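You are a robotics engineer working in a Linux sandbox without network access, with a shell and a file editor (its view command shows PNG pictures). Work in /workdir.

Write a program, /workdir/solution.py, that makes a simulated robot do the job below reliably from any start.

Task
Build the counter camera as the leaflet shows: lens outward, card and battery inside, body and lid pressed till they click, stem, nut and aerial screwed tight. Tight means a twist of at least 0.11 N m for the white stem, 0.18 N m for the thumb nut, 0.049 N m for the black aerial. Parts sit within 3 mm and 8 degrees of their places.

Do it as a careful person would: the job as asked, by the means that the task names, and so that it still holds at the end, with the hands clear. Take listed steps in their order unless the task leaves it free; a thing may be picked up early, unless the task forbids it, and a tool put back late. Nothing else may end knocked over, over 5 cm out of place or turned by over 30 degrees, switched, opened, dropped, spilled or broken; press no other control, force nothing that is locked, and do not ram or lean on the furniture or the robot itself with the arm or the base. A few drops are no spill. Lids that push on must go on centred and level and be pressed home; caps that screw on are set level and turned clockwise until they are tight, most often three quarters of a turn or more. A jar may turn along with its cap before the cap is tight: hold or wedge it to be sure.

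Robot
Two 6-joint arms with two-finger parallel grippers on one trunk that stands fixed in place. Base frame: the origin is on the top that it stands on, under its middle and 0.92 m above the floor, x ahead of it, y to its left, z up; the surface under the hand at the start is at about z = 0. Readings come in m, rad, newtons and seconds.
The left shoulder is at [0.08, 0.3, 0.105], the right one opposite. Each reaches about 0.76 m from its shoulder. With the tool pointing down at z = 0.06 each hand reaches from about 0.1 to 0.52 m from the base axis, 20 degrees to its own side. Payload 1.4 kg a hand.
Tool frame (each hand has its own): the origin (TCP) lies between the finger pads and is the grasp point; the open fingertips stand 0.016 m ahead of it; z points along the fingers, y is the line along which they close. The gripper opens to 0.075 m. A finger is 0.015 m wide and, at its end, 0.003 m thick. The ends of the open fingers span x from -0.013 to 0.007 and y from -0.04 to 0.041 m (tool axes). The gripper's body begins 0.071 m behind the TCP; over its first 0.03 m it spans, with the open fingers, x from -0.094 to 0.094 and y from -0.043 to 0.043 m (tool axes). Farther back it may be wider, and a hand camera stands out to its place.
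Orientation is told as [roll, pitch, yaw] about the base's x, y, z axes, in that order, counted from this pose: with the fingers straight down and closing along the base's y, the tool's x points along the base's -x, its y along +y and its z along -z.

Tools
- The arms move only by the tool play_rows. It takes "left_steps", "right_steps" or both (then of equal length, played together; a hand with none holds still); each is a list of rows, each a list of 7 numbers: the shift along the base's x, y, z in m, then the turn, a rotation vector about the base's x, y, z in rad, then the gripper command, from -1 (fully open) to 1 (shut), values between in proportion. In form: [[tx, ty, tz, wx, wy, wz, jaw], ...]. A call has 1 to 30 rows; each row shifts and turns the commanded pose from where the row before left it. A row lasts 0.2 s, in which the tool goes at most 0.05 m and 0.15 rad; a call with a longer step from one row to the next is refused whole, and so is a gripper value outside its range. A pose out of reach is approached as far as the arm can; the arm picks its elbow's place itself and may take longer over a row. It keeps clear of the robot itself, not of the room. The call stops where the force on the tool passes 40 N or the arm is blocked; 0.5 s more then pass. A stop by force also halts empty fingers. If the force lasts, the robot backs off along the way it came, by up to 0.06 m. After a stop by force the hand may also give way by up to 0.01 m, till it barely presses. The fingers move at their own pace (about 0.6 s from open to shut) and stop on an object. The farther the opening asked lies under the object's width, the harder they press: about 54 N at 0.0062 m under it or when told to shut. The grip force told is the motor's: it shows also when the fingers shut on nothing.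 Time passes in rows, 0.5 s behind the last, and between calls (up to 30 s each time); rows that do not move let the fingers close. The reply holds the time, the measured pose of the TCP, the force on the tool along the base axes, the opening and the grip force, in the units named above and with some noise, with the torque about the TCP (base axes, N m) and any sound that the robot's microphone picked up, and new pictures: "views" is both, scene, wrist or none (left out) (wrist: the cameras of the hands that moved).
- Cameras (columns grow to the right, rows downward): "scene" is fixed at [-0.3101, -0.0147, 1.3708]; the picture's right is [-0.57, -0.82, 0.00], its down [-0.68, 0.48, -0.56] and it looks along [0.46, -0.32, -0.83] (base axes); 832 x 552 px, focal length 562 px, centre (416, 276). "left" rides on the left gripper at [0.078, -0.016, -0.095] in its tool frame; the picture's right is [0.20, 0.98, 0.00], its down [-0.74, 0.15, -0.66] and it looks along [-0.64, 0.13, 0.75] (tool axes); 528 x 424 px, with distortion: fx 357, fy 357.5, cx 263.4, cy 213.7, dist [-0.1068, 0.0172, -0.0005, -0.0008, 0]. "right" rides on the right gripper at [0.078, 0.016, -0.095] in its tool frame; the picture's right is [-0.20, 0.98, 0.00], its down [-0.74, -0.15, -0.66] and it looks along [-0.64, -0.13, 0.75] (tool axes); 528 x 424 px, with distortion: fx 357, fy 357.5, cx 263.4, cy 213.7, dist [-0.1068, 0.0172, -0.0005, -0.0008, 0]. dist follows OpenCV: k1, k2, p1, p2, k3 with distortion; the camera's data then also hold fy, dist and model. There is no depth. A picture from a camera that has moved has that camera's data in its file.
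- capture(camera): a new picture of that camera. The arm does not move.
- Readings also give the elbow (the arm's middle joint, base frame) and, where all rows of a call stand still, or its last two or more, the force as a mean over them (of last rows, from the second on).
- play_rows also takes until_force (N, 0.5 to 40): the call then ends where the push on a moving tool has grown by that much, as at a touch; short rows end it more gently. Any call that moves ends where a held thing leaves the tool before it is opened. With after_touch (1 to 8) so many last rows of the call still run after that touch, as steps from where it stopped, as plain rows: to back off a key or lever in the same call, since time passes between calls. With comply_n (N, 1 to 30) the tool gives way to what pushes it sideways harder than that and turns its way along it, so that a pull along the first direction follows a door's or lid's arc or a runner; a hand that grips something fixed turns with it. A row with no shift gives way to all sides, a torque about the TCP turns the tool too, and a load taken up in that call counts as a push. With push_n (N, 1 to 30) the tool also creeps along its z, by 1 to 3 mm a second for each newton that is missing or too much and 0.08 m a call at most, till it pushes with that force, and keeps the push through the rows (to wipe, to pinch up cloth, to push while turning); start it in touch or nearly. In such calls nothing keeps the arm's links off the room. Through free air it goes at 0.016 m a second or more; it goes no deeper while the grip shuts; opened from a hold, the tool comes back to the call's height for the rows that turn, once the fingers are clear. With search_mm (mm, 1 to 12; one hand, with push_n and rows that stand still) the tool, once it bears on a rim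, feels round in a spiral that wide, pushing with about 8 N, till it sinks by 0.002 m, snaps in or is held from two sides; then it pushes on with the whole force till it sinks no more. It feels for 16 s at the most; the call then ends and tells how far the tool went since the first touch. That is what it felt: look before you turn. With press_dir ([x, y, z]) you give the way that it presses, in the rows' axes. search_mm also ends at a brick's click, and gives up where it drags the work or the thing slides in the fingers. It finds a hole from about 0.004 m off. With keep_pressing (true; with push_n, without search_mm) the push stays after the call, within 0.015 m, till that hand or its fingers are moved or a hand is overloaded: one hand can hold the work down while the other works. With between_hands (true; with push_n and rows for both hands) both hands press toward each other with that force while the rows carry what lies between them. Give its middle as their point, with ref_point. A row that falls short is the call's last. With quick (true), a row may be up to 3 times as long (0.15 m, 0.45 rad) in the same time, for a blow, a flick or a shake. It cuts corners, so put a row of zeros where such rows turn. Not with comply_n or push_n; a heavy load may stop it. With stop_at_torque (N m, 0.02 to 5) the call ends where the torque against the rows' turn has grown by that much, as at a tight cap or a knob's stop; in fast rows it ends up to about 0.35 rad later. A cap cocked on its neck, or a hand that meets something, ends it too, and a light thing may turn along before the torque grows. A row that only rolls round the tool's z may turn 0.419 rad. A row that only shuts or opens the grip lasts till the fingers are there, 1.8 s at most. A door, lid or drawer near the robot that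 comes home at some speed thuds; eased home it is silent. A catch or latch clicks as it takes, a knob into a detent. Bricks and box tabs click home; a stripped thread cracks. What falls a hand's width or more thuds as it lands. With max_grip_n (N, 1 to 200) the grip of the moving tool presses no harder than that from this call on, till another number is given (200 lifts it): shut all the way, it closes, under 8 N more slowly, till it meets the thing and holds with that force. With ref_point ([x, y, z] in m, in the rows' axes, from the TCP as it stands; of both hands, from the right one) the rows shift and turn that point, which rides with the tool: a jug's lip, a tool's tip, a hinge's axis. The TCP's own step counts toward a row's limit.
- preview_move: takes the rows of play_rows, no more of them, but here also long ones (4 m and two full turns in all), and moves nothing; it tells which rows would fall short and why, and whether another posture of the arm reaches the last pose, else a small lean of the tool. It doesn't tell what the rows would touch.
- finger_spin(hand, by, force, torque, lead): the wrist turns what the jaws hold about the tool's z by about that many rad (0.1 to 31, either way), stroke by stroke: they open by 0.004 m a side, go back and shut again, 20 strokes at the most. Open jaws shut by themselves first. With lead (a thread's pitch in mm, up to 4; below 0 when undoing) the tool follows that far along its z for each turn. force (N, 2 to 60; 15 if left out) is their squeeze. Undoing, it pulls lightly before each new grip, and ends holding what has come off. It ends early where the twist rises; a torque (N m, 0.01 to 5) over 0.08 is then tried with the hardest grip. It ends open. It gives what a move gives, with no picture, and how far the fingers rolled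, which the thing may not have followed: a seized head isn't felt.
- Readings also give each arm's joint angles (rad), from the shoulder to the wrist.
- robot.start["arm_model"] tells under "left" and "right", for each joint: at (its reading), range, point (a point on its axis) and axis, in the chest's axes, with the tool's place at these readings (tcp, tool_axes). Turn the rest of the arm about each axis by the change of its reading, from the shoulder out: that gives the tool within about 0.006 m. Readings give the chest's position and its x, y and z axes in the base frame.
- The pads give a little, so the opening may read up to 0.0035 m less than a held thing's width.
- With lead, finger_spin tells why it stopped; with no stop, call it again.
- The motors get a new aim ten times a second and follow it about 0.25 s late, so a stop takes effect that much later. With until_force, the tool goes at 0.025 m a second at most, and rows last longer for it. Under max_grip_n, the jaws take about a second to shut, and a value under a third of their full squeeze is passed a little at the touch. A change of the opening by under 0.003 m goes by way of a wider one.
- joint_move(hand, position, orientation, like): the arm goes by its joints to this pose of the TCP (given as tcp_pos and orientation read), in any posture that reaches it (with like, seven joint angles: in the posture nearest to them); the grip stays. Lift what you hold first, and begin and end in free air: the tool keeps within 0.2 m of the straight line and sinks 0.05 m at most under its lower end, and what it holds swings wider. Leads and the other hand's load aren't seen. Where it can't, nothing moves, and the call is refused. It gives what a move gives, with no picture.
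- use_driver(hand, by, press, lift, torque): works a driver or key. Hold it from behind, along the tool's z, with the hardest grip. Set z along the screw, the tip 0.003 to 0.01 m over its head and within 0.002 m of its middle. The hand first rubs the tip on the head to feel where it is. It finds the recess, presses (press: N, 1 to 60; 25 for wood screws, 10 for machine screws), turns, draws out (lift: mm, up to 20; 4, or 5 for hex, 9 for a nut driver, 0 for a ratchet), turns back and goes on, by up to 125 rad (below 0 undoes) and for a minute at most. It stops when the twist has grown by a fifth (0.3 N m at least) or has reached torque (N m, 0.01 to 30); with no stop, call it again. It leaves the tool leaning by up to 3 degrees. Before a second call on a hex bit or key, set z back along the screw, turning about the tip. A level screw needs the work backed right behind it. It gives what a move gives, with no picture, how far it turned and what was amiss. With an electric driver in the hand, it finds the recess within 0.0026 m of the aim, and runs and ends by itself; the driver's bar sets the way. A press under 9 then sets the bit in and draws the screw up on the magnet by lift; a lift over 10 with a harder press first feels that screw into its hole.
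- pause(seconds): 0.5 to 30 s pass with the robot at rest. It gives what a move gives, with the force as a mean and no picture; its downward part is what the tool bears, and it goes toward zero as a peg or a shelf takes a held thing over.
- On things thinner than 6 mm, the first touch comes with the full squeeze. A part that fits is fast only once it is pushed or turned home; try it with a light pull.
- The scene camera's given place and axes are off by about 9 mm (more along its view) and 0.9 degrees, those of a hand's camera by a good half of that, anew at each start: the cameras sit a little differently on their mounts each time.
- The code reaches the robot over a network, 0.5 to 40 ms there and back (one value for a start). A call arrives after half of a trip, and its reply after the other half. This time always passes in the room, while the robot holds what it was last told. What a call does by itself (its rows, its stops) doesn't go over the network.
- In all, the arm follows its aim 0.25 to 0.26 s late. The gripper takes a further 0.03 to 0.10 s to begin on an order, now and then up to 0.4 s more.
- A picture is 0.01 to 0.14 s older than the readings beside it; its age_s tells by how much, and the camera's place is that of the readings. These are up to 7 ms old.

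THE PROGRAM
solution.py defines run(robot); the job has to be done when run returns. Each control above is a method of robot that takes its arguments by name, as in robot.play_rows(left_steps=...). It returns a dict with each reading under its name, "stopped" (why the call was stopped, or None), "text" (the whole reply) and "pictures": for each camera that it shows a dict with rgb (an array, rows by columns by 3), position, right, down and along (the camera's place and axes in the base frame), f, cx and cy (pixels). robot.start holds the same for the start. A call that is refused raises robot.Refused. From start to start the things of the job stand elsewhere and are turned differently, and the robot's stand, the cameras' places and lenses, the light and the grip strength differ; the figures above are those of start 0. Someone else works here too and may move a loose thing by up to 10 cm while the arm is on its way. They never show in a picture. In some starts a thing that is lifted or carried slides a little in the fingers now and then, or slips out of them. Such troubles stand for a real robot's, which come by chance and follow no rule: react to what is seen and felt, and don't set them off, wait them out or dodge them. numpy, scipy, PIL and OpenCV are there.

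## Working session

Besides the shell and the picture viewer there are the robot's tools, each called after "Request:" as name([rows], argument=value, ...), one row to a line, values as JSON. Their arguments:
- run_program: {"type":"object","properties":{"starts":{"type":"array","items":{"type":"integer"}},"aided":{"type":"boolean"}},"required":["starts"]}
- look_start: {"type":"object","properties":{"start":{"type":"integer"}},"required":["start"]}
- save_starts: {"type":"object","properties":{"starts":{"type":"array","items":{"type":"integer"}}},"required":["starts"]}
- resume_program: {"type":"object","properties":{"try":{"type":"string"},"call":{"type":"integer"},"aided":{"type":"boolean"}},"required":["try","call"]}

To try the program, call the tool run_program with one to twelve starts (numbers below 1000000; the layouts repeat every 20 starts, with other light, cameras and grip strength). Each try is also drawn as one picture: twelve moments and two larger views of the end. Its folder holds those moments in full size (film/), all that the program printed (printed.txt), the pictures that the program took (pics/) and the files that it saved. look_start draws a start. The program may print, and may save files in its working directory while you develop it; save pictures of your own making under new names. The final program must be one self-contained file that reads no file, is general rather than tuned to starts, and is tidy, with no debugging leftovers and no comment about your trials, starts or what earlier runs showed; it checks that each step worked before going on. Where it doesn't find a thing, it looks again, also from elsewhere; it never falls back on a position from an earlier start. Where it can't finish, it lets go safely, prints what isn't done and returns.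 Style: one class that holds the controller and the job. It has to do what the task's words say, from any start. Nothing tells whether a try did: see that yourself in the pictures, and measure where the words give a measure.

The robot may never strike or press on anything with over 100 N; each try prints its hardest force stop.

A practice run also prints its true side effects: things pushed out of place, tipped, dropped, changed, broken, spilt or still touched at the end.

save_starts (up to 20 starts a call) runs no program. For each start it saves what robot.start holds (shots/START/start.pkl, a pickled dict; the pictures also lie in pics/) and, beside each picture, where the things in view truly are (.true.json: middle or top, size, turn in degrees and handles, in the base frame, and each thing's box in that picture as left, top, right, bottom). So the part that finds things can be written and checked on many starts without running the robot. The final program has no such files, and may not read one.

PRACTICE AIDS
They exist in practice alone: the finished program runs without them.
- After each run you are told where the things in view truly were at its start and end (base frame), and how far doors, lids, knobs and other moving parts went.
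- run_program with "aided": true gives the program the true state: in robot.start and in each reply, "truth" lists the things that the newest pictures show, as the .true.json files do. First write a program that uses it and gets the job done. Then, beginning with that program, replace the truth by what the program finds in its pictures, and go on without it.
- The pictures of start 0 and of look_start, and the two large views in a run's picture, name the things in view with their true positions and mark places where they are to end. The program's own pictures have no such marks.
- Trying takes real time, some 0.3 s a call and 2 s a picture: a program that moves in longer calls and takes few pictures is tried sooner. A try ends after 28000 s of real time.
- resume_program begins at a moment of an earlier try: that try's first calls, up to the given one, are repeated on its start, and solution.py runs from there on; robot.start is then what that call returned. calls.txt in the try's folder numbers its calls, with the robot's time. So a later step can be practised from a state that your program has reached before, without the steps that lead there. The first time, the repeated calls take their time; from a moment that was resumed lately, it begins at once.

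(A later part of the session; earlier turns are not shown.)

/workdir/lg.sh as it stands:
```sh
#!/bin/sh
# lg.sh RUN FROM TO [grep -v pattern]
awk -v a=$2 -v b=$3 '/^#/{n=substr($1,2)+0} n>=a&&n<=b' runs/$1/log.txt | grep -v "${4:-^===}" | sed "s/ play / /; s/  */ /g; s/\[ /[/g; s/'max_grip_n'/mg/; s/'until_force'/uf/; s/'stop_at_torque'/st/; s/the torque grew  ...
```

```bash
cd /workdir; cat src/e_job.py
```

```text
    # ------------------------------------------------------------ handling

    def headroom(self, name, tool):
        """How far open fingers at a tool pose have to rise to be well clear of a part."""
        top = place(self.where(name), SHAPES[name].corners)[:, 2].max()
        return np.clip(top - place(tool, PAD[None])[0, 2] + 1.4 * HOVER, HOVER, 80 * MM)

    def arrive(self, hand, tools, jaw=None):
        """Travels to the first of the tool poses, and keeps the other arm clear of them all."""
        postures = self.joints_for(hand, tools)[0]
        self.claim(hand, postures)
        require(self.travel(hand, postures[0], jaw), f'the {hand} arm found no free way')

    def confirm(self, name, hand):
        """Looks at a part that a hand is about to touch; if it is not there, it has to be found anew."""
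        if not self.look(hand, searching=True).get(name):
            self.distrust(name, f'the {name} was not where it had been seen')

    def grasp(self, hand, name, grip, width):
        """Comes down on a part and shuts the fingers on it, with the tool at a pose in the part's frame."""
        arm = self.arms[hand]
        planned = self.where(name)
        rise = self.headroom(name, planned @ grip)
        self.arrive(hand, lifted(np.array([rise, 0])) @ planned @ grip, min(width + 2 * GAPE + 6 * MM, OPEN))
        root = self.root(name)
        self.loosen(root, (1, 1, 0, 0, 0, 0), level_axes(root, self.where(root)))
        self.confirm(name, hand)
        if norm(gap(planned @ grip, self.where(name) @ grip) * (1, 1, 1, .05, .05, .05)) > 12 * MM:
            raise RuntimeError(f'the {name} has moved')
        self.line(hand, lifted(rise) @ self.where(name) @ grip)
        require(self.line(hand, self.where(name) @ grip, until_force=15), f'the fingers met something at the {name}')
        self.confirm(name, hand)
        self.settle(hand, self.where(name) @ grip, tolerance=1.2 * MM)
        if name in self.fallen and place(self.where(name), SHAPES[name].corners)[:, 2].max() < 6 * MM:
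            self.bear(hand, arm.q, 5, TIP)
        if not self.shut(hand, name, width):
            self.distrust(name, f'the fingers missed the {name}')

    def shut(self, hand, name, width):
        """Shuts the fingers on a part; if they do not stop at its width, they open again. Tells whether they hold it."""
        self.set_jaw(hand, 0, max_grip_n=GRIPS[name].squeeze)
        holding = -4.5 * MM < self.arms[hand].width - width < 2.5 * MM
        if not holding:
            self.set_jaw(hand, width + 2 * GAPE)
        return holding

    def hold(self, hand, name, grip):
        """Believes a part to be in the shut fingers, whose pads have centred it and set it square."""
        pad = pose(PAD)
        slip = gap(pad, self.relation(name, hand)[0] @ grip @ pad) * (1, 0, 1, 0, 1, 0)
        self.believe(name, hand, pad @ pose(slip[:3], slip[3:]) @ inv(grip @ pad), IN_HAND, grip @ pad)
        self.arms[hand].holds = name

    def pick(self, name, plan):
        """Takes a part and lifts it."""
        self.grasp(plan.hand, name, plan.grip, plan.width)
        self.arms[plan.hand].lay = grounded(name, self.where(name)) if self.is_over(name) else np.eye(4)
        if not self.is_over(name):
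            self.fallen.discard(name)
        self.hold(plan.hand, name, plan.grip)
        self.ascend(plan.hand, HOVER + SAG)

    def is_over(self, name):
        return name in self.fallen and self.where(name)[2, 2] < np.cos(12 * DEG)

    def pass_on(self, giver):
        """Hands a part that was taken up as it lay to the other hand, which takes it the right way up."""
        name, taker = self.arms[giver].holds, OTHER[giver]
        plan = self.passing_plan(name, Record(hand=giver, grip=inv(self.value[name]), width=self.arms[giver].width), 15000)
        if plan is None:
            return self.discard(giver)
        self.arrive(giver, plan.frame[None] @ inv(self.value[name]))
        self.loosen(name, IN_HAND, inv(self.value[name]) @ pose(PAD))
        self.look(giver)
        self.set_jaw(taker, plan.width + 2 * GAPE + 2 * MM)
        require(self.travel(taker, self.joints_for(taker, self.where(name) @ plan.grip @ lifted(-STANDOFF))[0]),
                f'the {taker} arm found no free way')
        try:
            for share in (.6, .25, 0):
                require(self.look(giver, taker).get(name), f'the {name} was not seen in the fingers')
                require(self.line(taker, self.where(name) @ plan.grip @ lifted(-share * STANDOFF), until_force=15),
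                        f'the fingers met something at the {name}')
            self.look(giver, taker)
            self.settle(taker, self.where(name) @ plan.grip, tolerance=1.2 * MM)
            require(self.shut(taker, name, plan.width), f'the fingers missed the {name}')
            self.let_go(giver, taker)
            self.hold(taker, name, plan.grip)
            self.arms[taker].lay = np.eye(4)
            self.fallen.discard(name)
        finally:
            empty = taker if self.arms[giver].holds else giver
            self.line(empty, self.where(empty) @ lifted(-STANDOFF))

    def let_go(self, hand, parent):
        """Opens the fingers a little; the part stays with the parent."""
        arm = self.arms[hand]
        name, arm.holds = arm.holds, None
        self.hand_over(name, parent)
        self.set_jaw(hand, arm.width + GAPE + 2 * MM)

    def withdraw(self, hand, name):
        self.ascend(hand, self.headroom(name, self.where(hand)))

    def mislay(self, name):
        """Notes that a part has fallen and has to be searched for."""
        self.believe(name, None, pose(middle_of(name, self.where(name)) * (1, 1, 0)), ON_COUNTER)
        self.trust[name] = 0
        self.fallen.add(name)

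    def lose(self, hand):
        name, self.arms[hand].holds = self.arms[hand].holds, None
        self.mislay(name)
        raise RuntimeError(f'the {name} slipped out of the fingers')

    def put_down(self, hand, spot):
        """Sets the held part down on the counter."""
        name = self.arms[hand].holds
        self.arrive(hand, lifted(np.array([HOVER + SAG, 0])) @ spot @ inv(self.value[name]))
        self.look(hand)
        self.line(hand, lifted(-1.5 * MM) @ spot @ inv(self.value[name]), until_force=10)
        self.let_go(hand, None)
        spot = pose((middle_of(name, self.where(name)) - middle_of(name, spot)) * (1, 1, 0)) @ spot
        self.believe(name, None, spot, (3, 3, .3, 2, 2, 50), level_axes(name, spot))
        self.withdraw(hand, name)
        if name in self.fallen:
            self.mislay(name)

    def discard(self, hand):
        """Sets the held part down, the way it lay, where that is easiest."""
        arm, things = self.arms[hand], self.surroundings(hand)
        spots = self.free_spots(arm.holds, things) @ arm.lay
        tools = lifted(np.array([3 * MM, HOVER + SAG]))[:, None] @ spots @ inv(self.value[arm.holds])
        self.put_down(hand, spots[self.ease(hand, tools, arm.width, things).argmax()])

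    def take_up(self, name):
        """Finds a part and picks it up; a part that is not found standing may have fallen over."""
        try:
            self.find(name, 'foot')
        except RuntimeError:
            self.fallen.add(name)
            raise
        if name in self.fallen:
            self.bed(name)
        plan = self.rescue_plan(name) if self.is_over(name) else self.transfer_plan(name)
        self.pick(name, plan)
        if plan.relay is not None:
            self.put_down(plan.hand, plan.relay)

    def fetch(self, name):
        """Gets a part into a hand in a way that suits its seat; returns that hand."""
        for _ in range(5):
            if self.parent[name] not in SIDE:
                self.take_up(name)
            elif name in self.fallen:
                self.pass_on(self.parent[name])
            else:
                return self.parent[name]
        raise RuntimeError(f'no grip on the {name} suits its seat')

    # ------------------------------------------------------------ fitting

    def held_over(self, hand, rises):
        """Tool poses that hold the hand's part at these heights over its seat."""
        name = self.arms[hand].holds
        return self.seat(name) @ lifted(rises) @ inv(self.value[name])

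    def rise(self, name):
        return gap(self.seat(name), self.where(name))[2]

    def approach(self, hand):
        """Carries the held part over its seat, turned the easiest way; returns the hands whose cameras watch."""
        arm = self.arms[hand]
        name, seat = arm.holds, SEATS[arm.holds]
        rises = np.array([seat.hover * MM + .7 * SAG, seat.drop * MM + clearing(name), seat.entry * MM, seat.drop * MM])
        turns = np.arange(0, 360, seat.period) * DEG
        tools = self.seat(name) @ lifted(rises)[:, None] @ yawed(turns) @ inv(self.value[name])
        ease = self.ease(hand, tools, arm.width + GAPE, self.surroundings(hand))
        twist = np.abs(self.joints_for(hand, tools[0])[0][:, 5])
        self.turn_frame(name, -turns[(ease - .1 * twist).argmax()])
        self.arrive(hand, self.held_over(hand, rises))
        self.loosen(name, IN_HAND, inv(self.value[name]) @ pose(PAD))
        seen = self.look(hand)
        if not self.view(OTHER[hand], name, hand):
            return [hand]
        if not seen.get(seat.on):
            self.cross_check(OTHER[hand], name)
        return [hand, OTHER[hand]]

    def cross_check(self, hand, name):
        """Looks at a part over its seat, and goes on to where it shows from another side."""
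        self.look(hand)
        self.view(hand, name, hand)

    def watch(self, name, cameras):
        """Looks at a part and at what it goes on, which has to be where it is believed to be."""
        seen = self.look(*cameras)
        carriers = self.mounted if SEATS[name].on in ('foot', 'stem') else self.riders('arm')
        verdicts = [seen[other] for other in carriers if other in seen and other != name]
        if verdicts and not any(verdicts):
            self.distrust('foot', f'the {SEATS[name].on} was not where it had been seen')
        return seen.get(name)

    def line_up(self, hand, cameras, aside):
        """Brings the held part to rest just over the mouth of its seat, by what the cameras see."""
        name = self.arms[hand].holds
        entry = SEATS[name].entry * MM
        for clear in (7 * MM, 3 * MM, 3 * MM):
            require(self.watch(name, cameras), f'the {name} was not seen in the fingers')
            miss = gap(aside @ self.seat(name) @ lifted(entry), self.where(name))
            require(norm(miss[:2]) < 2 * HOVER, f'the {name} is not over its seat')
            if norm(miss[:2]) < .8 * MM and miss[2] < 5 * MM and norm(miss[3:]) < .025:
                break
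            clear = min(clear, max(miss[2], 3 * MM))
            target = aside @ self.held_over(hand, entry + clear)
            if norm(miss[:3] - clear * Z) > 3 * MM:
                self.line(hand, target, 4 * MM)
            self.settle(hand, target, self.value[name][:3, 3], clear / 5, 3)

    def feel_in(self, hand, aside):
        """Lowers the held part onto the mouth of its seat and bears on it a little; tells whether it sank in."""
        arm = self.arms[hand]
        name, seat = arm.holds, SEATS[arm.holds]
        self.line(hand, aside @ self.held_over(hand, (seat.entry - 4) * MM), 2 * MM)
        for force in (3, 5) if name == 'aerial' else (5, 8):
            if self.rise(name) > seat.inside * MM:
                self.bear(hand, arm.q, force, self.value[name][:3, 3])
        return self.rise(name) < seat.inside * MM

    def lower(self, hand, cameras):
        """Lets the held part down into its seat; if it lands on the rim, it is tried a little to each side."""
        arm = self.arms[hand]
        name, seat = arm.holds, SEATS[arm.holds]
        for attempt in range(7):
            aside = pose(1.2 * MM * (attempt > 1) * yawed(2.5 * attempt)[:3, 0])
            self.line_up(hand, cameras, aside)
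            if self.feel_in(hand, aside):
                if self.rise(name) > (seat.drop + 1) * MM:
                    self.descend(hand, self.rise(name) - seat.drop * MM)
                self.look(*cameras)
                if self.rise(name) < max(seat.drop + 3.5, .5 * seat.entry) * MM:
                    return
            arm.trim = np.zeros(6)
            self.line(hand, lifted((seat.entry + 5) * MM - self.rise(name)) @ self.where(hand))
            self.loosen(name, IN_HAND, inv(self.value[name]) @ pose(PAD))
            self.jostle()
            if attempt % 2 and len(cameras) > 1:
                self.cross_check(cameras[1], name)
        raise RuntimeError(f'the {name} did not go into its seat')

    def descend(self, hand, depth):
        """Takes a part that has entered its seat straight down from where it is, so as not to pry at the seat."""
        self.arms[hand].trim = np.zeros(6)
        self.line(hand, pose(-depth * self.seat(self.arms[hand].holds)[:3, 2]) @ self.where(hand), 3 * MM, until_force=12)

    def take_seated(self, name, rise, deviation):
        """Believes a part to be centred on its seat; only the stem's frame and the arm are free to turn there."""
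        seat = SEATS[name]
        turn = heading(inv(self.seat(name)) @ self.where(name)) * (name in ('stem', 'arm'))
        relative = yawed(turn) @ pose(np.multiply(seat.at, MM)) @ lifted(rise)
        self.believe(name, seat.on, relative, deviation, BOSS if name == 'arm' else np.eye(4))

    def install(self, name):
        """Fetches a part, puts it into its seat and lets go of it."""
        if name in self.mounted:
            return
        hand = self.fetch(name)
        self.find('foot')
        cameras = self.approach(hand)
        self.lower(hand, cameras)
        if name == 'body':
            self.press(hand, PAD, SEATING_FORCES)
        self.let_go(hand, SEATS[name].on)
        self.take_seated(name, np.clip(self.rise(name), 0, SEATS[name].drop * MM),
                         (.3, .3, 1, 70, 20, 60) if name == 'arm' else (.3, .3, 2.5, 8, 8, 8))
        self.mounted.append(name)
        self.withdraw(hand, name)
        self.check_seated(name, cameras)

    def check_seated(self, name, cameras):
        """Breaks off if the cameras show that a part has fallen off its seat."""
        if all(self.look(*cameras).get(name) is False for _ in range(2)) and self.is_gone(name, cameras[-1]):
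            self.fall_off(name)

    def fall_off(self, name):
        self.mounted.remove(name)
        self.mislay(name)
        raise RuntimeError(f'the {name} did not stay on its seat')

    def is_gone(self, name, hand):
        """Whether a camera plainly sees something of another colour where a part should be."""
        pic, screens = self.snap(hand), self.screens(hand)
        self.balance(hand, pic, screens)
        shown, match = self.colour_check(name, pic, self.relation(name, (hand, 'camera'))[0], screens)
        return shown > .4 and match < .12

    # ------------------------------------------------------------ latches

    def press(self, hand, point, forces):
        """Bears down harder and harder till the latches are heard to have taken, or the tool drifts."""
        posture, start = self.arms[hand].q, self.where(hand)
        for force in forces:
            self.bear(hand, posture, force, point)
            drift = (self.where(hand) - start)[:2] @ np.r_[point, 1]
            if self.latches >= self.latches_due() or norm(drift) > 6 * MM:
                break
        self.bear(hand, self.arms[hand].q, 0)

    def touch(self, name, spots):
        """Sets the tips of shut fingers on the easiest of some spots on top of a part; returns the hand."""
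        self.find('foot')
        yaws, pitches = np.array(list(itertools.product(np.arange(24) * 15 * DEG, PITCHES))).T
        tools = (pose(np.multiply(spots, MM) + 3 * MM * Z)[:, None] @ pointing(yaws, pitches) @ pose(-TIP)).reshape(-1, 4, 4)
        costs = np.tile(awkwardness(pitches), len(spots))
        hand, choice = self.easiest(self.where(name) @ tools, MM, self.surroundings(), costs)
        self.arrive(hand, lifted(np.array([2.5 * HOVER, 0])) @ self.where(name) @ tools[choice], 0)
        self.confirm(name, hand)
        self.line(hand, self.where(name) @ tools[choice])
        self.look(hand)
        self.settle(hand, self.where(name) @ tools[choice], TIP, 1.5 * MM, 3)
        self.line(hand, lifted(-4 * MM) @ self.where(name) @ tools[choice])
        return hand

    def tap(self, name):
        """Presses a part into its latch with the fingertips, which cannot pry at it."""
        hand = self.touch(name, LATCHES[name].spots)
        self.press(hand, TIP, LATCHES[name].forces)
        self.ascend(hand, 2.5 * HOVER)

    def tug(self, handle):
        """Pulls lightly at a part and sets it back: either the latches hold it, or they are freed to take anew."""
        self.find('foot')
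        ways, things = grips(handle), self.surroundings(without=[handle])
        hand, choice = self.easiest(self.where(handle) @ ways.tools, ways.widths + 2 * GAPE, things, ways.costs)
        self.grasp(hand, handle, ways.tools[choice], ways.widths[choice])
        self.arms[hand].trim = np.zeros(6)
        start, rise = self.where(hand), 0
        for pull in np.arange(4, 19, 2) * MM:
            if rise < 4.5 * MM:
                self.line(hand, lifted(pull) @ start)
                rise = self.where(hand)[2, 3] - start[2, 3]
        if rise < 2 * MM:
            self.latches = max(self.latches, 1 + (handle == 'lid' or 'lid' in self.done))
        self.line(hand, start, 3 * MM)
        self.press(hand, PAD, SEATING_FORCES[:1 if handle == 'aerial' else 3])
        self.set_jaw(hand, ways.widths[choice] + 2 * GAPE)
        self.withdraw(hand, handle)

    def unlatched(self):
        return self.latches < sum(name in self.mounted for name in LATCHES)

    def latch(self):
        """Sees to it that the body and the lid, as far as the job has got, have clicked and not come loose since."""
        due = [name for name in list(SEATS)[:len(self.done) + 1] if name in LATCHES]
        for name in due:
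            self.persist(self.install, name)
        suspect = 'lid' if 'lid' in due and 'lid' not in self.done else 'body'
        taps = [(self.tap, name) for name in dict.fromkeys([suspect, *due])]
        for remedy, name in (*taps, (self.tug, suspect), *taps, (self.tug, 'aerial'), *taps):
            if self.unlatched() and name in self.mounted:
                self.attempt(remedy, name)
        if self.unlatched():
            self.unmount(suspect)
            raise RuntimeError(f'the {suspect} did not latch')

    def unmount(self, name):
        """Takes a part to lie loose and askew on its seat, so that it is lifted off and put in again."""
        self.hand_over(name, None)
        self.loosen(name, (4, 4, 4, 80, 80, 80))
        self.trust[name] = 1
        self.mounted.remove(name)

    # ------------------------------------------------------------ screwing

    def ring(self, name, plan, rises):
        """The tool poses of a stroke around a part at these heights over its seat, and their postures."""
        tools = pose(self.seat(name)[:3, 3]) @ lifted(rises * np.ones(len(plan.tools))) @ plan.tools
        return tools, self.joints_for(plan.hand, tools)[0]

    def stroke(self, name, plan, squeeze):
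        """Grips a part, turns it clockwise and goes back open; tells whether the twist stopped it at once."""
        hand, width = plan.hand, GRIPS[name].width * MM
        rise = np.clip(self.rise(name), 0, 8 * MM)
        tools, postures = self.ring(name, plan, rise - np.linspace(0, MM, len(plan.tools)))
        self.settle(hand, tools[0], tolerance=1.2 * MM, tries=3)
        self.set_jaw(hand, 0, max_grip_n=squeeze)
        if abs(self.arms[hand].width - width) > 5 * MM:
            self.set_jaw(hand, width + 2 * GAPE)
            if not self.look(*SIDE).get(name):
                self.fall_off(name)
            raise RuntimeError(f'the fingers missed the {name}')
        self.play(hand, postures[1:], stop_at_torque=THREADS[name].twist)
        stiff = 'torque' in (self.reply['stopped'] or '')
        reached = norm(postures - self.arms[hand].q, axis=1).argmin()
        self.set_jaw(hand, width + 2 * GAPE)
        self.play(hand, self.ring(name, plan, rise)[1][reached::-1])
        self.loosen(name, (0, 0, .7, 0, 0, 0))
        self.jostle()
        if name == 'nut':
            self.loosen('arm', (0, 0, 0, 20, 5, 100), BOSS)
        return stiff and reached < 4

    def screw(self, name):
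        """Turns a part, stroke by stroke, till it is down and the twist tells twice running that it is tight."""
        self.find('foot')
        plan = self.stroke_plan(name)
        hand, door, over = plan.hand, plan.door, self.ring(name, plan, plan.over)[0]
        self.arrive(hand, np.concatenate([over[[door]], self.ring(name, plan, 0)[0]]),
                    GRIPS[name].width * MM + 2 * GAPE + 2 * MM)
        cameras = [hand] + [OTHER[hand]] * self.view(OTHER[hand], name, hand)
        self.watch(name, cameras)
        require(self.line(hand, self.ring(name, plan, self.rise(name))[0][door], until_force=15),
                f'the fingers met something at the {name}')
        self.play(hand, self.ring(name, plan, self.rise(name))[1][door::-1])
        stops, stalled, lowest, tight = 0, 0, np.inf, False
        for _ in range(45):
            stiff = self.stroke(name, plan, THREADS[name].squeeze * np.clip(stalled / (2.5 * np.pi), 1, 2))
            self.watch(name, cameras)
            stops, stalled = (stops + 1) * stiff, stalled + len(plan.tools) * 15 * DEG
            if self.rise(name) < lowest - .3 * MM:
                lowest, stalled = self.rise(name), 0
            tight = stops > 1 and self.rise(name) < min(stops - .5, 3.5) * MM
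            if tight:
                break
        self.play(hand, self.ring(name, plan, 0)[1][:door + 1])
        self.ascend(hand, plan.over)
        require(tight, f'the {name} did not come tight')
        for part in ['arm'] * (name == 'nut') + [name]:
            self.take_seated(part, 0, (.3, .3, .5, 8, 8, 30 if part == 'arm' else 8))

    def swivel(self):
        """By how much the work on the arm has turned it backwards, and the stem with it, since the nut was tightened."""
        self.bearings.append(heading(self.where('arm')))
        return wrapped(self.bearings[-1] - np.array(self.bearings)).max()

    def swing_back(self):
        """Drags the lid clockwise round the stem with the fingertips, till the stem is as tight as it was."""
        hand = self.touch('lid', [(10, 0, 23)])
        axis, start, swivel = self.where('stem'), self.where(hand), self.swivel()

        def turned():
            x, y, _ = place(inv(axis) @ np.array([start, self.where(hand)]), TIP[None])[:, 0].T
            return -wrapped(np.diff(np.arctan2(y, x))[0])

        for turn in np.arange(0, swivel + 12 * DEG, 2 * DEG):
            if turned() < swivel - DEG:
                target = axis @ yawed(-turn) @ inv(axis) @ start
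                self.bear(hand, self.joints_for(hand, target, self.arms[hand].q)[0], 9, TIP)
        self.value['arm'] = yawed(-turned()) @ self.value['arm']
        self.loosen('arm', (0, 0, 0, 0, 0, 60), BOSS)
        self.bear(hand, self.arms[hand].q, 0)
        self.ascend(hand, 2.5 * HOVER)

    def secure(self):
        """Looks the finished camera over: its latches have to hold and its stem still has to be tight."""
        self.latch()
        self.trust['foot'] = 1
        self.find('foot')
        if self.swivel() > 4 * DEG:
            self.swing_back()
            raise RuntimeError('the stem had come loose')

    # ------------------------------------------------------------ the job

    def back_off(self):
        """Lifts any hand that is down among the things, opening it first unless it carries a part."""
        for hand, arm in self.arms.items():
            if min(self.room(hand, arm.q))[0] < 12 * MM:
                arm.trim = np.zeros(6)
                if not arm.holds and arm.jaw < arm.width - MM:
                    self.set_jaw(hand, arm.width + 2 * GAPE)
                self.ascend(hand, 2 * HOVER)
            arm.claim = np.zeros((0, 6))
        self.jostle()

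    def attempt(self, step, *arguments):
        """Does a step, or gets back into free air if it breaks off; tells whether it worked."""
        try:
            step(*arguments)
            return True
        except (RuntimeError, self.robot.Refused) as setback:
            print('Setback:', setback)
        with contextlib.suppress(RuntimeError, self.robot.Refused):
            self.back_off()
        return False

    def persist(self, step, *arguments):
        """Does a step, and begins it anew each time that it breaks off."""
        require(any(self.attempt(step, *arguments) for _ in range(10)), 'too many setbacks')

    def mount(self, name):
        self.install(name)
        if name in THREADS:
            self.screw(name)

    def assemble(self, name):
        """Does the leaflet's step for one part."""
        self.leeway = 0
        if name == 'arm':
            self.choose_bearing()
        self.persist(self.mount, name)
        if name == 'aerial':
            self.attempt(self.tap, 'body')
        self.persist(self.latch)
        self.done.append(name)
        if 'nut' in self.done:
            self.swivel()

    def stand_back(self):
        """Sets down whatever is still in a hand and takes both arms out of the way."""
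        for hand, arm in self.arms.items():
            with contextlib.suppress(RuntimeError, self.robot.Refused):
                if arm.holds:
                    self.discard(hand)
            with contextlib.suppress(RuntimeError, self.robot.Refused):
                self.park(hand)

    def build(self):
        """Does the whole job, or as much of it as can be done, and says what is left."""
        try:
            self.wake()
            self.survey()
            for name in SEATS:
                self.assemble(name)
            self.persist(self.secure)
            print('The camera is built.')
        except (RuntimeError, self.robot.Refused) as reason:
            print(f'Giving up: {reason}. Not done:', ', '.join(name for name in SEATS if name not in self.done))
        self.stand_back()


def run(robot):
    CameraBuilder(robot).build()
```

```bash
cd /workdir; W=190 ./lg.sh 031_start60 578 775 | head -300
```

```text
#578 look l left:99/90/0 body:202/77/0 arm:11/43/1! batt:25/80/2w card:19/71/2 nut:15/60/1! lid:18/72/1
DONE battery [320 94 153] y-128 | true [327, 91, 154] 51.0 0 rise -1.2 foot -64 stem-foot -10 arm-stem -55 nut-stem 165
PICK 578 left lid pad [0 0 13] z [0 0.5 -0.9] lean 30 w56 worth 0.79 
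#579 r n18 [331.7 -366.9 239.6] F[0 0 1] M-0.02 w24.4 g0 
#580 l n17 [136.2 -75.2 46.6] F[0 -1 0] M-0.01 w74.8 g0 
#581 l n1 [136.1 -75.2 46.6] F[0 -1 0] M0.00 w74.8 g0 
#582 look l left:99/89/0 lid:81/94/3
#583 l n1 [135.4 -74.4 45.3] F[0 0 1] M-0.02 w74.8 g0 
#584 l n4 [135.8 -75.3 16 ] F[-0 0 1] M-0.01 w74.8 g0 {uf: 15} 
#585 look l left:99/87/0 lid:81/91/1
#586 l n1 [135.6 -73.7 10.8] F[0 0 1] M0.02 w74.8 g0 
#587 l n1 [135.1 -75.5 11.9] F[2 -3 0] M0.02 w74.8 g0 
#588 l n1 [135.7 -75.7 11.4] F[1 -1 -0] M0.01 w55.3 g32 {mg: 40} 
#589 l n4 [135.6 -75.5 43.7] F[-2 2 -1] M0.00 w55.3 g33 
#590 l n22 [326.3 85 216.8] F[1 -0 1] M-0.01 w55.3 g33 
#591 look l body:103/82/2 lid:63/90/0 batt:29/97/2 leaf:139/87/0 bloc:61/94/8 aeri:44/97/1
#592 r n14 [254.1 0.4 265.4] F[0 0 0] M0.03 w24.4 g0 
#593 r n1 [254 0.3 265.1] F[0 0 -0] M0.03 w74.8 g0 
#594 look l body:103/80/0 lid:63/90/0 batt:27/95/1 leaf:139/86/0 bloc:60/94/3 aeri:44/97/0
#595 look r righ:95/88/0 body:162/71/0 arm:29/83/0 lid:67/96/0 batt:25/91/0 card:22/84/0 nut:52/78/2
#596 l n8 [325.7 89.3 188.2] F[2 -2 3] M0.00 w55.3 g33 
#597 l n1 [326.2 88 187.8] F[2 -0 1] M-0.03 w55.3 g32 
#598 look l body:117/81/1 lid:63/87/0 boar:16/93/1 leaf:129/79/0 bloc:57/93/1 aeri:64/97/0
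#599 look r righ:95/85/0 body:129/63/0 arm:28/86/0 lid:56/90/0 nut:52/78/1
#600 l n2 [326.6 87.7 184.3] F[-1 0 -1] M0.03 w55.3 g33 
#601 look l body:117/83/2 lid:63/81/0 boar:16/93/1 leaf:124/80/0 bloc:60/94/0 aeri:67/95/1
#602 look r righ:95/88/0 body:120/74/1w arm:27/85/0 lid:53/88/0 nut:52/80/2
#603 l n2 [328.5 91.1 184 ] F[-0 -0 -0] M0.07 w55.3 g33 
#604 l n4 [328.5 91 182.1] F[-0 -0 4] M0.03 w55.3 g32 
#605 l n6 [327 91.1 181.1] F[-0 0 5] M-0.02 w55.3 g32 
#606 l n3 [326.1 91.3 180.1] F[-0 0 7] M0.04 w55.3 g32 
FEEL 603 lid [0.4 0.1 8.5 3.5 -1.9 3.1] False 3 -> [2 -1.9 4.5]
#607 l n4 [326.1 91.6 185.4] F[1 -2 1] M0.01 w55.3 g33 
#608 look l body:118/86/5w lid:64/86/0 boar:16/100/1 leaf:126/81/0 bloc:75/93/1 aeri:65/72/3
#609 look r righ:95/83/0 body:120/62/3 arm:25/76/7 lid:58/94/5 nut:52/81/6
#610 l n1 [326.3 91.1 185.2] F[-3 1 -3] M-0.02 w55.3 g32 
#611 l n1 [325.9 88.7 185.6] F[-2 2 -3] M-0.03 w55.3 g33 
#612 look l body:119/81/1 lid:64/85/0 boar:17/94/1 leaf:124/81/0 bloc:61/93/1 aeri:68/97/1
#613 look r righ:95/89/0 body:120/67/1 arm:28/86/0 lid:54/95/2 nut:52/79/2
#614 l n1 [325.8 87.9 184.8] F[0 1 -0] M-0.01 w55.3 g33 
#615 l n1 [327 88.1 185.2] F[1 -1 0] M-0.02 w55.3 g33 
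#616 look l body:117/79/1 lid:63/81/0 boar:17/94/1 leaf:123/78/0 bloc:60/96/1 aeri:68/98/2
#617 look r righ:95/86/0 body:117/64/1 arm:28/86/0 lid:57/88/4 nut:52/83/1
#618 l n4 [327.1 87.1 182.4] F[0 -1 4] M0.00 w55.3 g33 
#619 l n6 [326 87.4 181.3] F[-1 1 3] M0.01 w55.3 g33 
#620 l n3 [324.7 88.6 176.1] F[2 -2 7] M0.00 w55.3 g33 heard: pop
HEARD 620 ['pop'] 0
FEEL 617 lid [0.4 0.5 9.2 1.1 5.4 -0.1] True 3 -> [0.8 -1.8 0.3]
#621 look l body:105/80/11 lid:64/87/0 boar:20/90/0 leaf:109/79/0 bloc:59/95/4 aeri:73/97/0
#622 look r righ:95/86/0 body:92/76/3w arm:28/82/0 lid:54/94/3 nut:52/85/1
#623 l n1 [312.5 99.9 162.2] F[1 -1 1] M0.05 w62.7 g0 
#624 l n6 [311.3 100.1 211.1] F[0 1 -3] M0.00 w62.7 g0 
#625 look l left:101/87/0 body:129/74/12w boar:30/100/1 lid:81/93/10w foot:18/77/0 bloc:85/91/1 aeri:82/81/1
#626 look r righ:95/89/0 body:89/75/5w arm:25/88/3 lid:75/94/1 nut:52/80/2
TAP 626 lid
#627 r n14 [330.6 -365.6 238.8] F[-0 1 -1] M-0.02 w74.8 g0 
#628 l n3 [326.9 88.4 237.4] F[0 1 1] M-0.05 w62.7 g0 
#629 l n1 [326.9 88.3 237.3] F[-1 -0 -0] M-0.02 w0.2 g0 
#630 look l lid:58/95/0 bloc:48/93/0 aeri:33/96/0
#631 l n4 [327.6 87.9 198.3] F[1 -1 2] M0.01 w0.2 g0 
#632 look l body:49/85/4 lid:75/85/0 boar:19/89/0 leaf:112/84/0 bloc:59/93/1 aeri:62/95/0
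#633 l n1 [327.3 87.9 196.2] F[-0 0 3] M-0.01 w0.2 g0 
#634 l n4 [326.7 88.6 195.3] F[1 -2 5] M0.00 w0.2 g0 
#635 l n4 [326.4 88.9 194.2] F[-0 -0 8] M-0.09 w0.2 g0 
#636 l n4 [325.4 89.5 192.6] F[-1 0 10] M0.03 w0.2 g0 heard: snap
HEARD 636 ['snap'] 1
#637 l n3 [324.5 89.9 191.7] F[0 -1 13] M-0.03 w0.2 g0 
#638 l n3 [323.6 90.9 190.7] F[0 -0 16] M-0.01 w0.2 g0 heard: pop
HEARD 638 ['pop'] 0
#639 l n2 [322.5 90.1 190.3] F[-1 0 17] M-0.03 w0.2 g0 
#640 l n15 [326.1 88.5 194.9] F[1 -1 2] M-0.01 w0.2 g0 
#641 l n5 [325.2 89.1 233 ] F[-2 2 -3] M-0.02 w0.2 g0 
TAP 641 body
#642 l n11 [323.4 370.1 232.1] F[0 -0 0] M-0.01 w0.2 g0 
#643 r n16 [341.2 50.1 213.6] F[0 -2 -2] M0.04 w74.8 g0 
#644 r n1 [341.3 50.4 212.4] F[-0 1 0] M0.01 w0.1 g32 
#645 look r body:100/82/8 arm:40/76/2 lid:80/97/15 boar:27/76/2 leaf:69/89/0 nut:52/87/0 stem:17/88/0
#646 r n4 [340.2 52.1 173.5] F[4 4 3] M-0.02 w0.1 g32 
#647 look r body:100/92/4 arm:68/89/1 lid:71/95/7 boar:111/58/1 foot:41/90/2 leaf:46/80/0 nut:52/81/3 stem:40/97/0
#648 r n1 [339.8 52 172.3] F[0 0 4] M0.01 w0.1 g32 heard: snap
HEARD 648 ['snap'] 1
#649 r n4 [340.1 51 171.7] F[-0 -2 2] M0.03 w0.1 g32 
#650 r n3 [340 50.9 171.2] F[-0 0 6] M0.01 w0.1 g32 
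#651 r n3 [340.1 50.6 170.3] F[-1 -2 6] M-0.06 w0.1 g32 
#652 r n6 [340.4 51.1 172 ] F[-1 -2 -1] M0.03 w0.1 g31 
#653 r n4 [340.2 51.1 210.2] F[-2 -3 -1] M-0.02 w0.1 g31 
TUG 653 lid 1
#654 r n16 [330.6 -366.7 240 ] F[-0 1 0] M-0.02 w0.1 g32 
#655 l n11 [325 92.2 209.7] F[0 1 -1] M-0.03 w0.2 g0 
#656 l n1 [325.8 91.8 209.8] F[-0 1 -1] M-0.01 w71.6 g0 
#657 look l left:100/89/0 body:32/94/0 lid:81/90/7 boar:17/88/0 leaf:143/82/0 bloc:57/96/0 aeri:56/96/1
#658 l n1 [325.2 91 210 ] F[1 0 1] M-0.01 w71.6 g0 
#659 l n4 [324.4 90.3 178.2] F[1 -1 1] M-0.01 w71.6 g0 {uf: 15} 
#660 look l left:99/89/0 body:114/86/1 lid:81/83/1 boar:23/91/0 leaf:97/80/0 bloc:55/95/0 aeri:75/97/2
#661 l n1 [325.5 89.5 178.1] F[0 -0 -0] M0.00 w71.6 g0 
#662 l n1 [326.3 89 178.5] F[-0 -0 0] M-0.02 w55.5 g32 {mg: 40} 
#663 l n1 [326.4 89 178.8] F[-0 -0 -2] M-0.03 w55.5 g32 
#664 l n1 [326.5 89 178.9] F[-0 0 -4] M-0.01 w55.5 g32 heard: pop
HEARD 664 ['pop'] 0
#665 l n1 [326.3 88.9 182 ] F[-1 1 -4] M-0.04 w55.5 g32 
#666 l n1 [326 89 184.5] F[-0 0 -4] M-0.01 w55.5 g32 
#667 l n4 [325.9 89 179.6] F[2 -1 2] M-0.02 w55.5 g32 
#668 l n4 [325 89.2 178.6] F[2 -0 4] M0.00 w55.5 g32 
#669 l n4 [324.9 89.4 177 ] F[-1 1 4] M0.01 w55.5 g32 heard: snap
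HEARD 669 ['snap'] 1
#670 l n4 [323.8 90.1 176 ] F[-0 1 10] M-0.01 w55.5 g32 
#671 l n10 [325.7 89.4 178.3] F[0 1 0] M0.01 w55.5 g32 
#672 l n1 [325.4 89.2 178.3] F[-1 -1 0] M0.00 w65.7 g0 
#673 l n4 [324.2 89.9 209.1] F[-1 1 -2] M0.02 w65.7 g0 
TUGGED 673 1
TAP 673 lid
#674 l n3 [325.7 88.5 236.3] F[-1 1 -2] M-0.03 w65.7 g0 
#675 l n1 [326 88.2 236.5] F[-0 -1 0] M-0.01 w0.0 g42 
#676 look l lid:57/91/0 bloc:42/91/0 aeri:33/95/0
#677 l n4 [325.6 89.1 198.4] F[2 -1 1] M-0.03 w0.0 g41 
#678 look l body:54/88/1 lid:75/86/1 boar:20/95/0 leaf:114/84/0 bloc:60/95/0 aeri:65/99/1
#679 l n1 [326.5 87.8 199.2] F[2 -2 2] M-0.02 w0.0 g42 
#680 l n1 [327.2 87.4 195.4] F[1 -1 3] M-0.08 w0.0 g42 
#681 l n5 [326.8 88 194.6] F[1 -3 4] M0.04 w0.0 g42 
#682 l n4 [326.3 88 193.5] F[0 0 6] M-0.01 w0.0 g41 
#683 l n4 [325.4 88.9 192.7] F[1 -2 12] M0.02 w0.0 g42 
#684 l n3 [323.6 89.2 191.7] F[1 -2 15] M-0.01 w0.0 g42 heard: pop
HEARD 684 ['pop'] 0
#685 l n3 [323.5 89.7 190.7] F[-1 -1 15] M0.08 w0.0 g42 
#686 l n2 [322.7 90.2 189 ] F[1 -1 17] M0.00 w0.0 g42 
#687 l n15 [326.7 87.8 194.7] F[-0 1 1] M-0.01 w0.0 g42 
#688 l n5 [325.5 88.5 231.7] F[-3 2 -4] M-0.02 w0.0 g42 
TAP 688 body
#689 l n11 [322.7 370.4 232.6] F[2 0 1] M0.02 w0.0 g41 
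#690 r n16 [341.7 50.5 212.7] F[3 4 3] M-0.04 w0.1 g32 
#691 look r body:109/73/4 arm:42/73/2 lid:80/99/6 boar:22/74/1 foot:14/50/1! leaf:83/91/0 nut:52/83/0 stem:17/74/0
#692 r n4 [339.6 52.3 173.6] F[4 4 3] M0.02 w0.1 g31 heard: snap
HEARD 692 ['snap'] 1
#693 look r body:87/93/3 arm:62/86/0 lid:64/97/1 boar:114/58/1 foot:42/95/3 leaf:49/85/0 nut:52/75/1 stem:39/97/0
#694 r n1 [339.2 52.6 171.6] F[-1 -4 -1] M0.04 w0.1 g32 
#695 r n3 [339.5 51.7 171 ] F[-2 -2 -2] M-0.04 w0.1 g32 
#696 r n3 [339.3 51.6 170.4] F[0 -1 4] M-0.03 w0.1 g32 
#697 r n3 [338.7 51.6 170 ] F[1 -0 7] M0.07 w0.1 g32 
#698 r n6 [339.7 52.2 171.5] F[-3 -4 -2] M0.03 w0.1 g32 
#699 r n4 [339.8 52.9 210.7] F[2 1 0] M0.04 w0.1 g32 
TAP 699 lid
#700 r n16 [330.2 -365.5 238.7] F[0 0 0] M0.04 w0.1 g32 
#701 l n11 [326.8 92 235.6] F[-1 1 -0] M-0.04 w0.0 g42 
#702 look l body:22/95/1 lid:64/82/3 boar:30/93/0 aeri:62/98/0
#703 l n4 [326.7 89.7 198.2] F[1 0 0] M-0.01 w0.0 g42 
#704 look l body:92/89/4 lid:81/86/2 boar:34/94/0 leaf:144/77/0 aeri:76/98/1
#705 l n1 [327.9 89.4 198.3] F[2 -2 3] M0.05 w0.0 g42 
#706 l n1 [327.6 88.1 195.9] F[2 -2 4] M0.02 w0.0 g41 
#707 l n5 [326.9 88.6 194.9] F[0 0 3] M-0.04 w0.0 g41 
#708 l n4 [326.2 88.6 193.8] F[-1 2 5] M0.01 w0.0 g42 
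#709 l n4 [325.5 88.7 192.7] F[1 -1 11] M-0.01 w0.0 g41 
#710 l n3 [324.7 89.6 191.9] F[-1 -1 13] M0.00 w0.0 g42 
#711 l n3 [323.5 89.9 190.7] F[0 -1 16] M-0.02 w0.0 g42 heard: pop
HEARD 711 ['pop'] 0
#712 l n2 [323.2 89.6 190.5] F[1 -0 17] M-0.02 w0.0 g42 
#713 l n15 [326.6 88.3 195.4] F[1 -2 2] M0.00 w0.0 g41 
#714 l n5 [325.4 89.2 233.7] F[0 1 -1] M-0.02 w0.0 g42 
TAP 714 body
#715 l n11 [322.3 371.8 233.9] F[1 -1 0] M0.05 w0.0 g41 
#716 r n16 [342 50.7 213.4] F[-1 -2 -2] M-0.01 w0.1 g31 
#717 look r body:95/85/2 arm:42/73/1 lid:80/98/1 boar:24/74/0 leaf:84/91/0 nut:52/87/0 stem:13/92/0
#718 r n4 [341 51.9 173.1] F[1 2 1] M0.03 w0.1 g32 
#719 look r body:86/96/1 arm:70/85/0 lid:76/95/0 boar:112/58/1 foot:39/90/3 leaf:50/88/0 nut:52/86/0 stem:38/94/0
#720 r n1 [338.9 52.5 173.9] F[-1 -1 -1] M0.02 w0.1 g32 
#721 r n1 [338.7 52.9 172.5] F[2 1 2] M-0.03 w0.1 g32 heard: snap
HEARD 721 ['snap'] 1
#722 r n4 [339.1 52.4 171.8] F[-0 -0 2] M0.02 w0.1 g31 
#723 r n3 [338.2 52.3 171.4] F[2 1 7] M0.04 w0.1 g32 
#724 r n3 [338.3 52.2 170.4] F[-3 -3 4] M0.05 w0.1 g32 
#725 r n6 [339.4 52.1 172.1] F[-3 -4 -4] M0.02 w0.1 g31 
#726 r n4 [339.1 52.1 211.5] F[-3 -4 -5] M-0.03 w0.1 g31 
PRINT Setback: the lid did not latch
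#727 r n9 [227.7 33 182.9] F[1 1 0] M0.03 w0.1 g32 
#728 r n1 [227.8 32.1 182.5] F[-0 -1 -1] M-0.04 w75.0 g0 
#729 look r righ:95/94/0 body:136/85/0 arm:75/92/1 boar:258/73/0 foot:107/86/7 leaf:28/100/0 stem:47/95/0 nut:52/75/1 lid:34/97/1w
PICK 729 left lid pad [0 0 13] z [0 0.5 -0.9] lean 29 w56 worth 0.79 
#730 r n15 [329.8 -366.3 238 ] F[0 0 -1] M0.04 w75.0 g0 
#731 l n11 [326 93.8 209.9] F[-1 1 -0] M0.04 w0.0 g42 
#732 l n1 [326.7 92 211 ] F[1 1 -1] M0.01 w72.2 g0 
#733 look l left:100/87/0 body:33/95/0 boar:18/88/0 lid:81/91/8 leaf:144/81/0 bloc:69/94/2 aeri:62/90/0
#734 l n1 [324.7 90.3 211.5] F[-0 3 -2] M-0.06 w72.2 g0 
#735 l n4 [325.5 89.6 178.3] F[1 -1 1] M0.01 w72.2 g0 {uf: 15} 
#736 look l left:99/86/0 body:106/83/1 lid:81/84/2 boar:21/90/0 leaf:106/83/0 bloc:55/94/0 aeri:75/98/1
#737 l n1 [324.9 89.7 178.9] F[1 0 0] M0.02 w55.8 g33 {mg: 40} 
#738 l n4 [319.7 94.3 208.3] F[-2 1 -3] M0.00 w55.8 g33 heard: pop
HEARD 738 ['pop'] 0
#739 l n1 [320.2 93.9 213.5] F[-1 1 -2] M0.02 w55.8 g33 
#740 l n3 [320.1 93.1 215.6] F[-0 -0 -3] M0.01 w55.8 g33 
#741 look l body:111/24/3! lid:67/89/0 boar:21/90/0 batt:16/11/0! bloc:70/94/0 aeri:62/95/0
#742 r n15 [270.3 -10.4 204.2] F[1 -2 0] M0.01 w75.0 g0 
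#743 look r righ:95/93/0 body:225/13/2! arm:48/93/0 boar:249/71/0 lid:65/97/7 leaf:39/100/0 foot:85/78/3 batt:31/4/0! card:26/3/0! stem:18/94/0 nut:52/80/1
#744 r n9 [354.5 -15.6 212 ] F[4 1 0] M-0.05 w75.0 g0 
#745 look l body:113/22/5! lid:67/88/1 boar:21/90/0 batt:17/7/0! bloc:70/95/0 aeri:62/95/0
#746 look r righ:95/95/0 body:179/15/28! arm:83/90/2 boar:119/81/0 lid:67/82/6 leaf:65/93/0 foot:86/78/6 batt:24/27/2! nut:34/73/3 card:19/0/2! stem:52/92/0 aeri:73/97/6
#747 l n8 [319.9 93.8 187.3] F[2 -1 -0] M0.02 w55.8 g32 
#748 l n1 [322.7 92.2 188.4] F[-1 0 -3] M0.01 w55.8 g32 
#749 l n1 [323.4 91 190.9] F[-1 1 -3] M0.00 w55.8 g33 
#750 l n1 [323.9 91.4 191.1] F[-1 1 -2] M-0.04 w55.8 g32 
#751 look l body:115/73/6w lid:67/86/1 boar:20/90/0 leaf:113/92/0 bloc:67/94/0 aeri:69/97/0
#752 look r righ:95/96/0 body:138/83/9 arm:97/88/12 boar:132/74/0 lid:65/80/4 leaf:63/92/0 foot:88/79/4 nut:34/74/3 stem:47/100/0 aeri:75/96/2
#753 l n2 [322.6 91.4 195.9] F[1 -1 -0] M-0.01 w55.8 g33 
#754 l n1 [324.3 92.5 200.1] F[2 -2 -1] M0.01 w55.8 g33 
#755 l n1 [323.5 91.8 199.1] F[-3 2 -3] M0.00 w55.8 g33 
#756 l n1 [324.5 93.4 198.9] F[-0 0 -1] M0.00 w55.8 g33 
#757 look l body:103/75/8w lid:67/88/1 boar:16/100/0 leaf:118/88/0 bloc:68/94/0 aeri:61/69/0
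#758 look r righ:95/97/0 body:139/89/8 arm:107/84/1 boar:146/75/0 lid:64/86/7 leaf:64/92/0 foot:87/85/1 nut:34/73/1 stem:48/100/0 aeri:75/94/1
#759 l n3 [324.9 95.1 205.1] F[0 1 -3] M-0.01 w55.8 g32 
#760 l n1 [324.5 94.7 205.7] F[-0 -0 -2] M0.02 w55.8 g32 
#761 l n1 [323.8 94.4 206.2] F[0 -0 -2] M0.02 w55.8 g33 
#762 l n1 [323.6 94.6 207.7] F[0 0 -3] M-0.01 w55.8 g33 
#763 l n4 [323.8 94.1 202.8] F[0 -0 -2] M-0.01 w55.8 g33 
#764 l n8 [313 103 187.7] F[-1 -0 -1] M0.00 w55.8 g33 
FEEL 762 lid [-0.3 -1.2 9.8 -5 -1.5 0.3] True 2 -> [-0.3 -16.5 -10 ]
#765 look l body:116/19/1! lid:56/85/1 boar:27/96/0 arm:31/24/0! batt:23/21/0! card:17/30/0! foot:30/55/5! leaf:64/76/0 bloc:88/95/0 aeri:75/95/0
#766 look r righ:95/95/0 body:168/13/0! arm:108/81/2 boar:147/68/0 leaf:64/93/0 lid:25/84/0 foot:88/86/0 batt:17/32/1! card:22/20/0! nut:34/72/0 stem:46/97/0 aeri:75/97/0
#767 l n1 [312.8 102.7 186.8] F[0 -0 -0] M0.00 w62.3 g0 heard: thud
HEARD 767 ['thud'] 0
#768 l n5 [310.3 104.2 231.2] F[1 -0 2] M-0.03 w62.3 g0 
#769 look l left:101/82/0 body:95/20/0! boar:23/100/0 lid:81/20/12! foot:14/97/0 bloc:86/92/2 aeri:72/97/2
#770 look r righ:95/94/0 body:138/1/0! arm:109/81/1 boar:145/36/0! lid:87/25/17! leaf:64/93/0 foot:88/87/1 nut:34/79/1 stem:46/95/0 aeri:76/94/0
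TAP 770 lid
#771 l n3 [326.9 94.6 255.9] F[2 -2 1] M0.05 w62.3 g0 
#772 join l n0 [327.1 94.4 255.6] F[-1 0 0] M0.00 w62.3 g0 
#773 l n1 [326.8 93.3 255.9] F[0 0 1] M-0.03 w0.0 g0 
#774 look l lid:55/3/1! bloc:15/100/0 aeri:14/85/0
PRINT Setback: the lid was not where it had been seen
TAP 774 body
#775 r n8 [355.9 -45.9 127.3] F[0 0 0] M-0.03 w75.0 g0 
```

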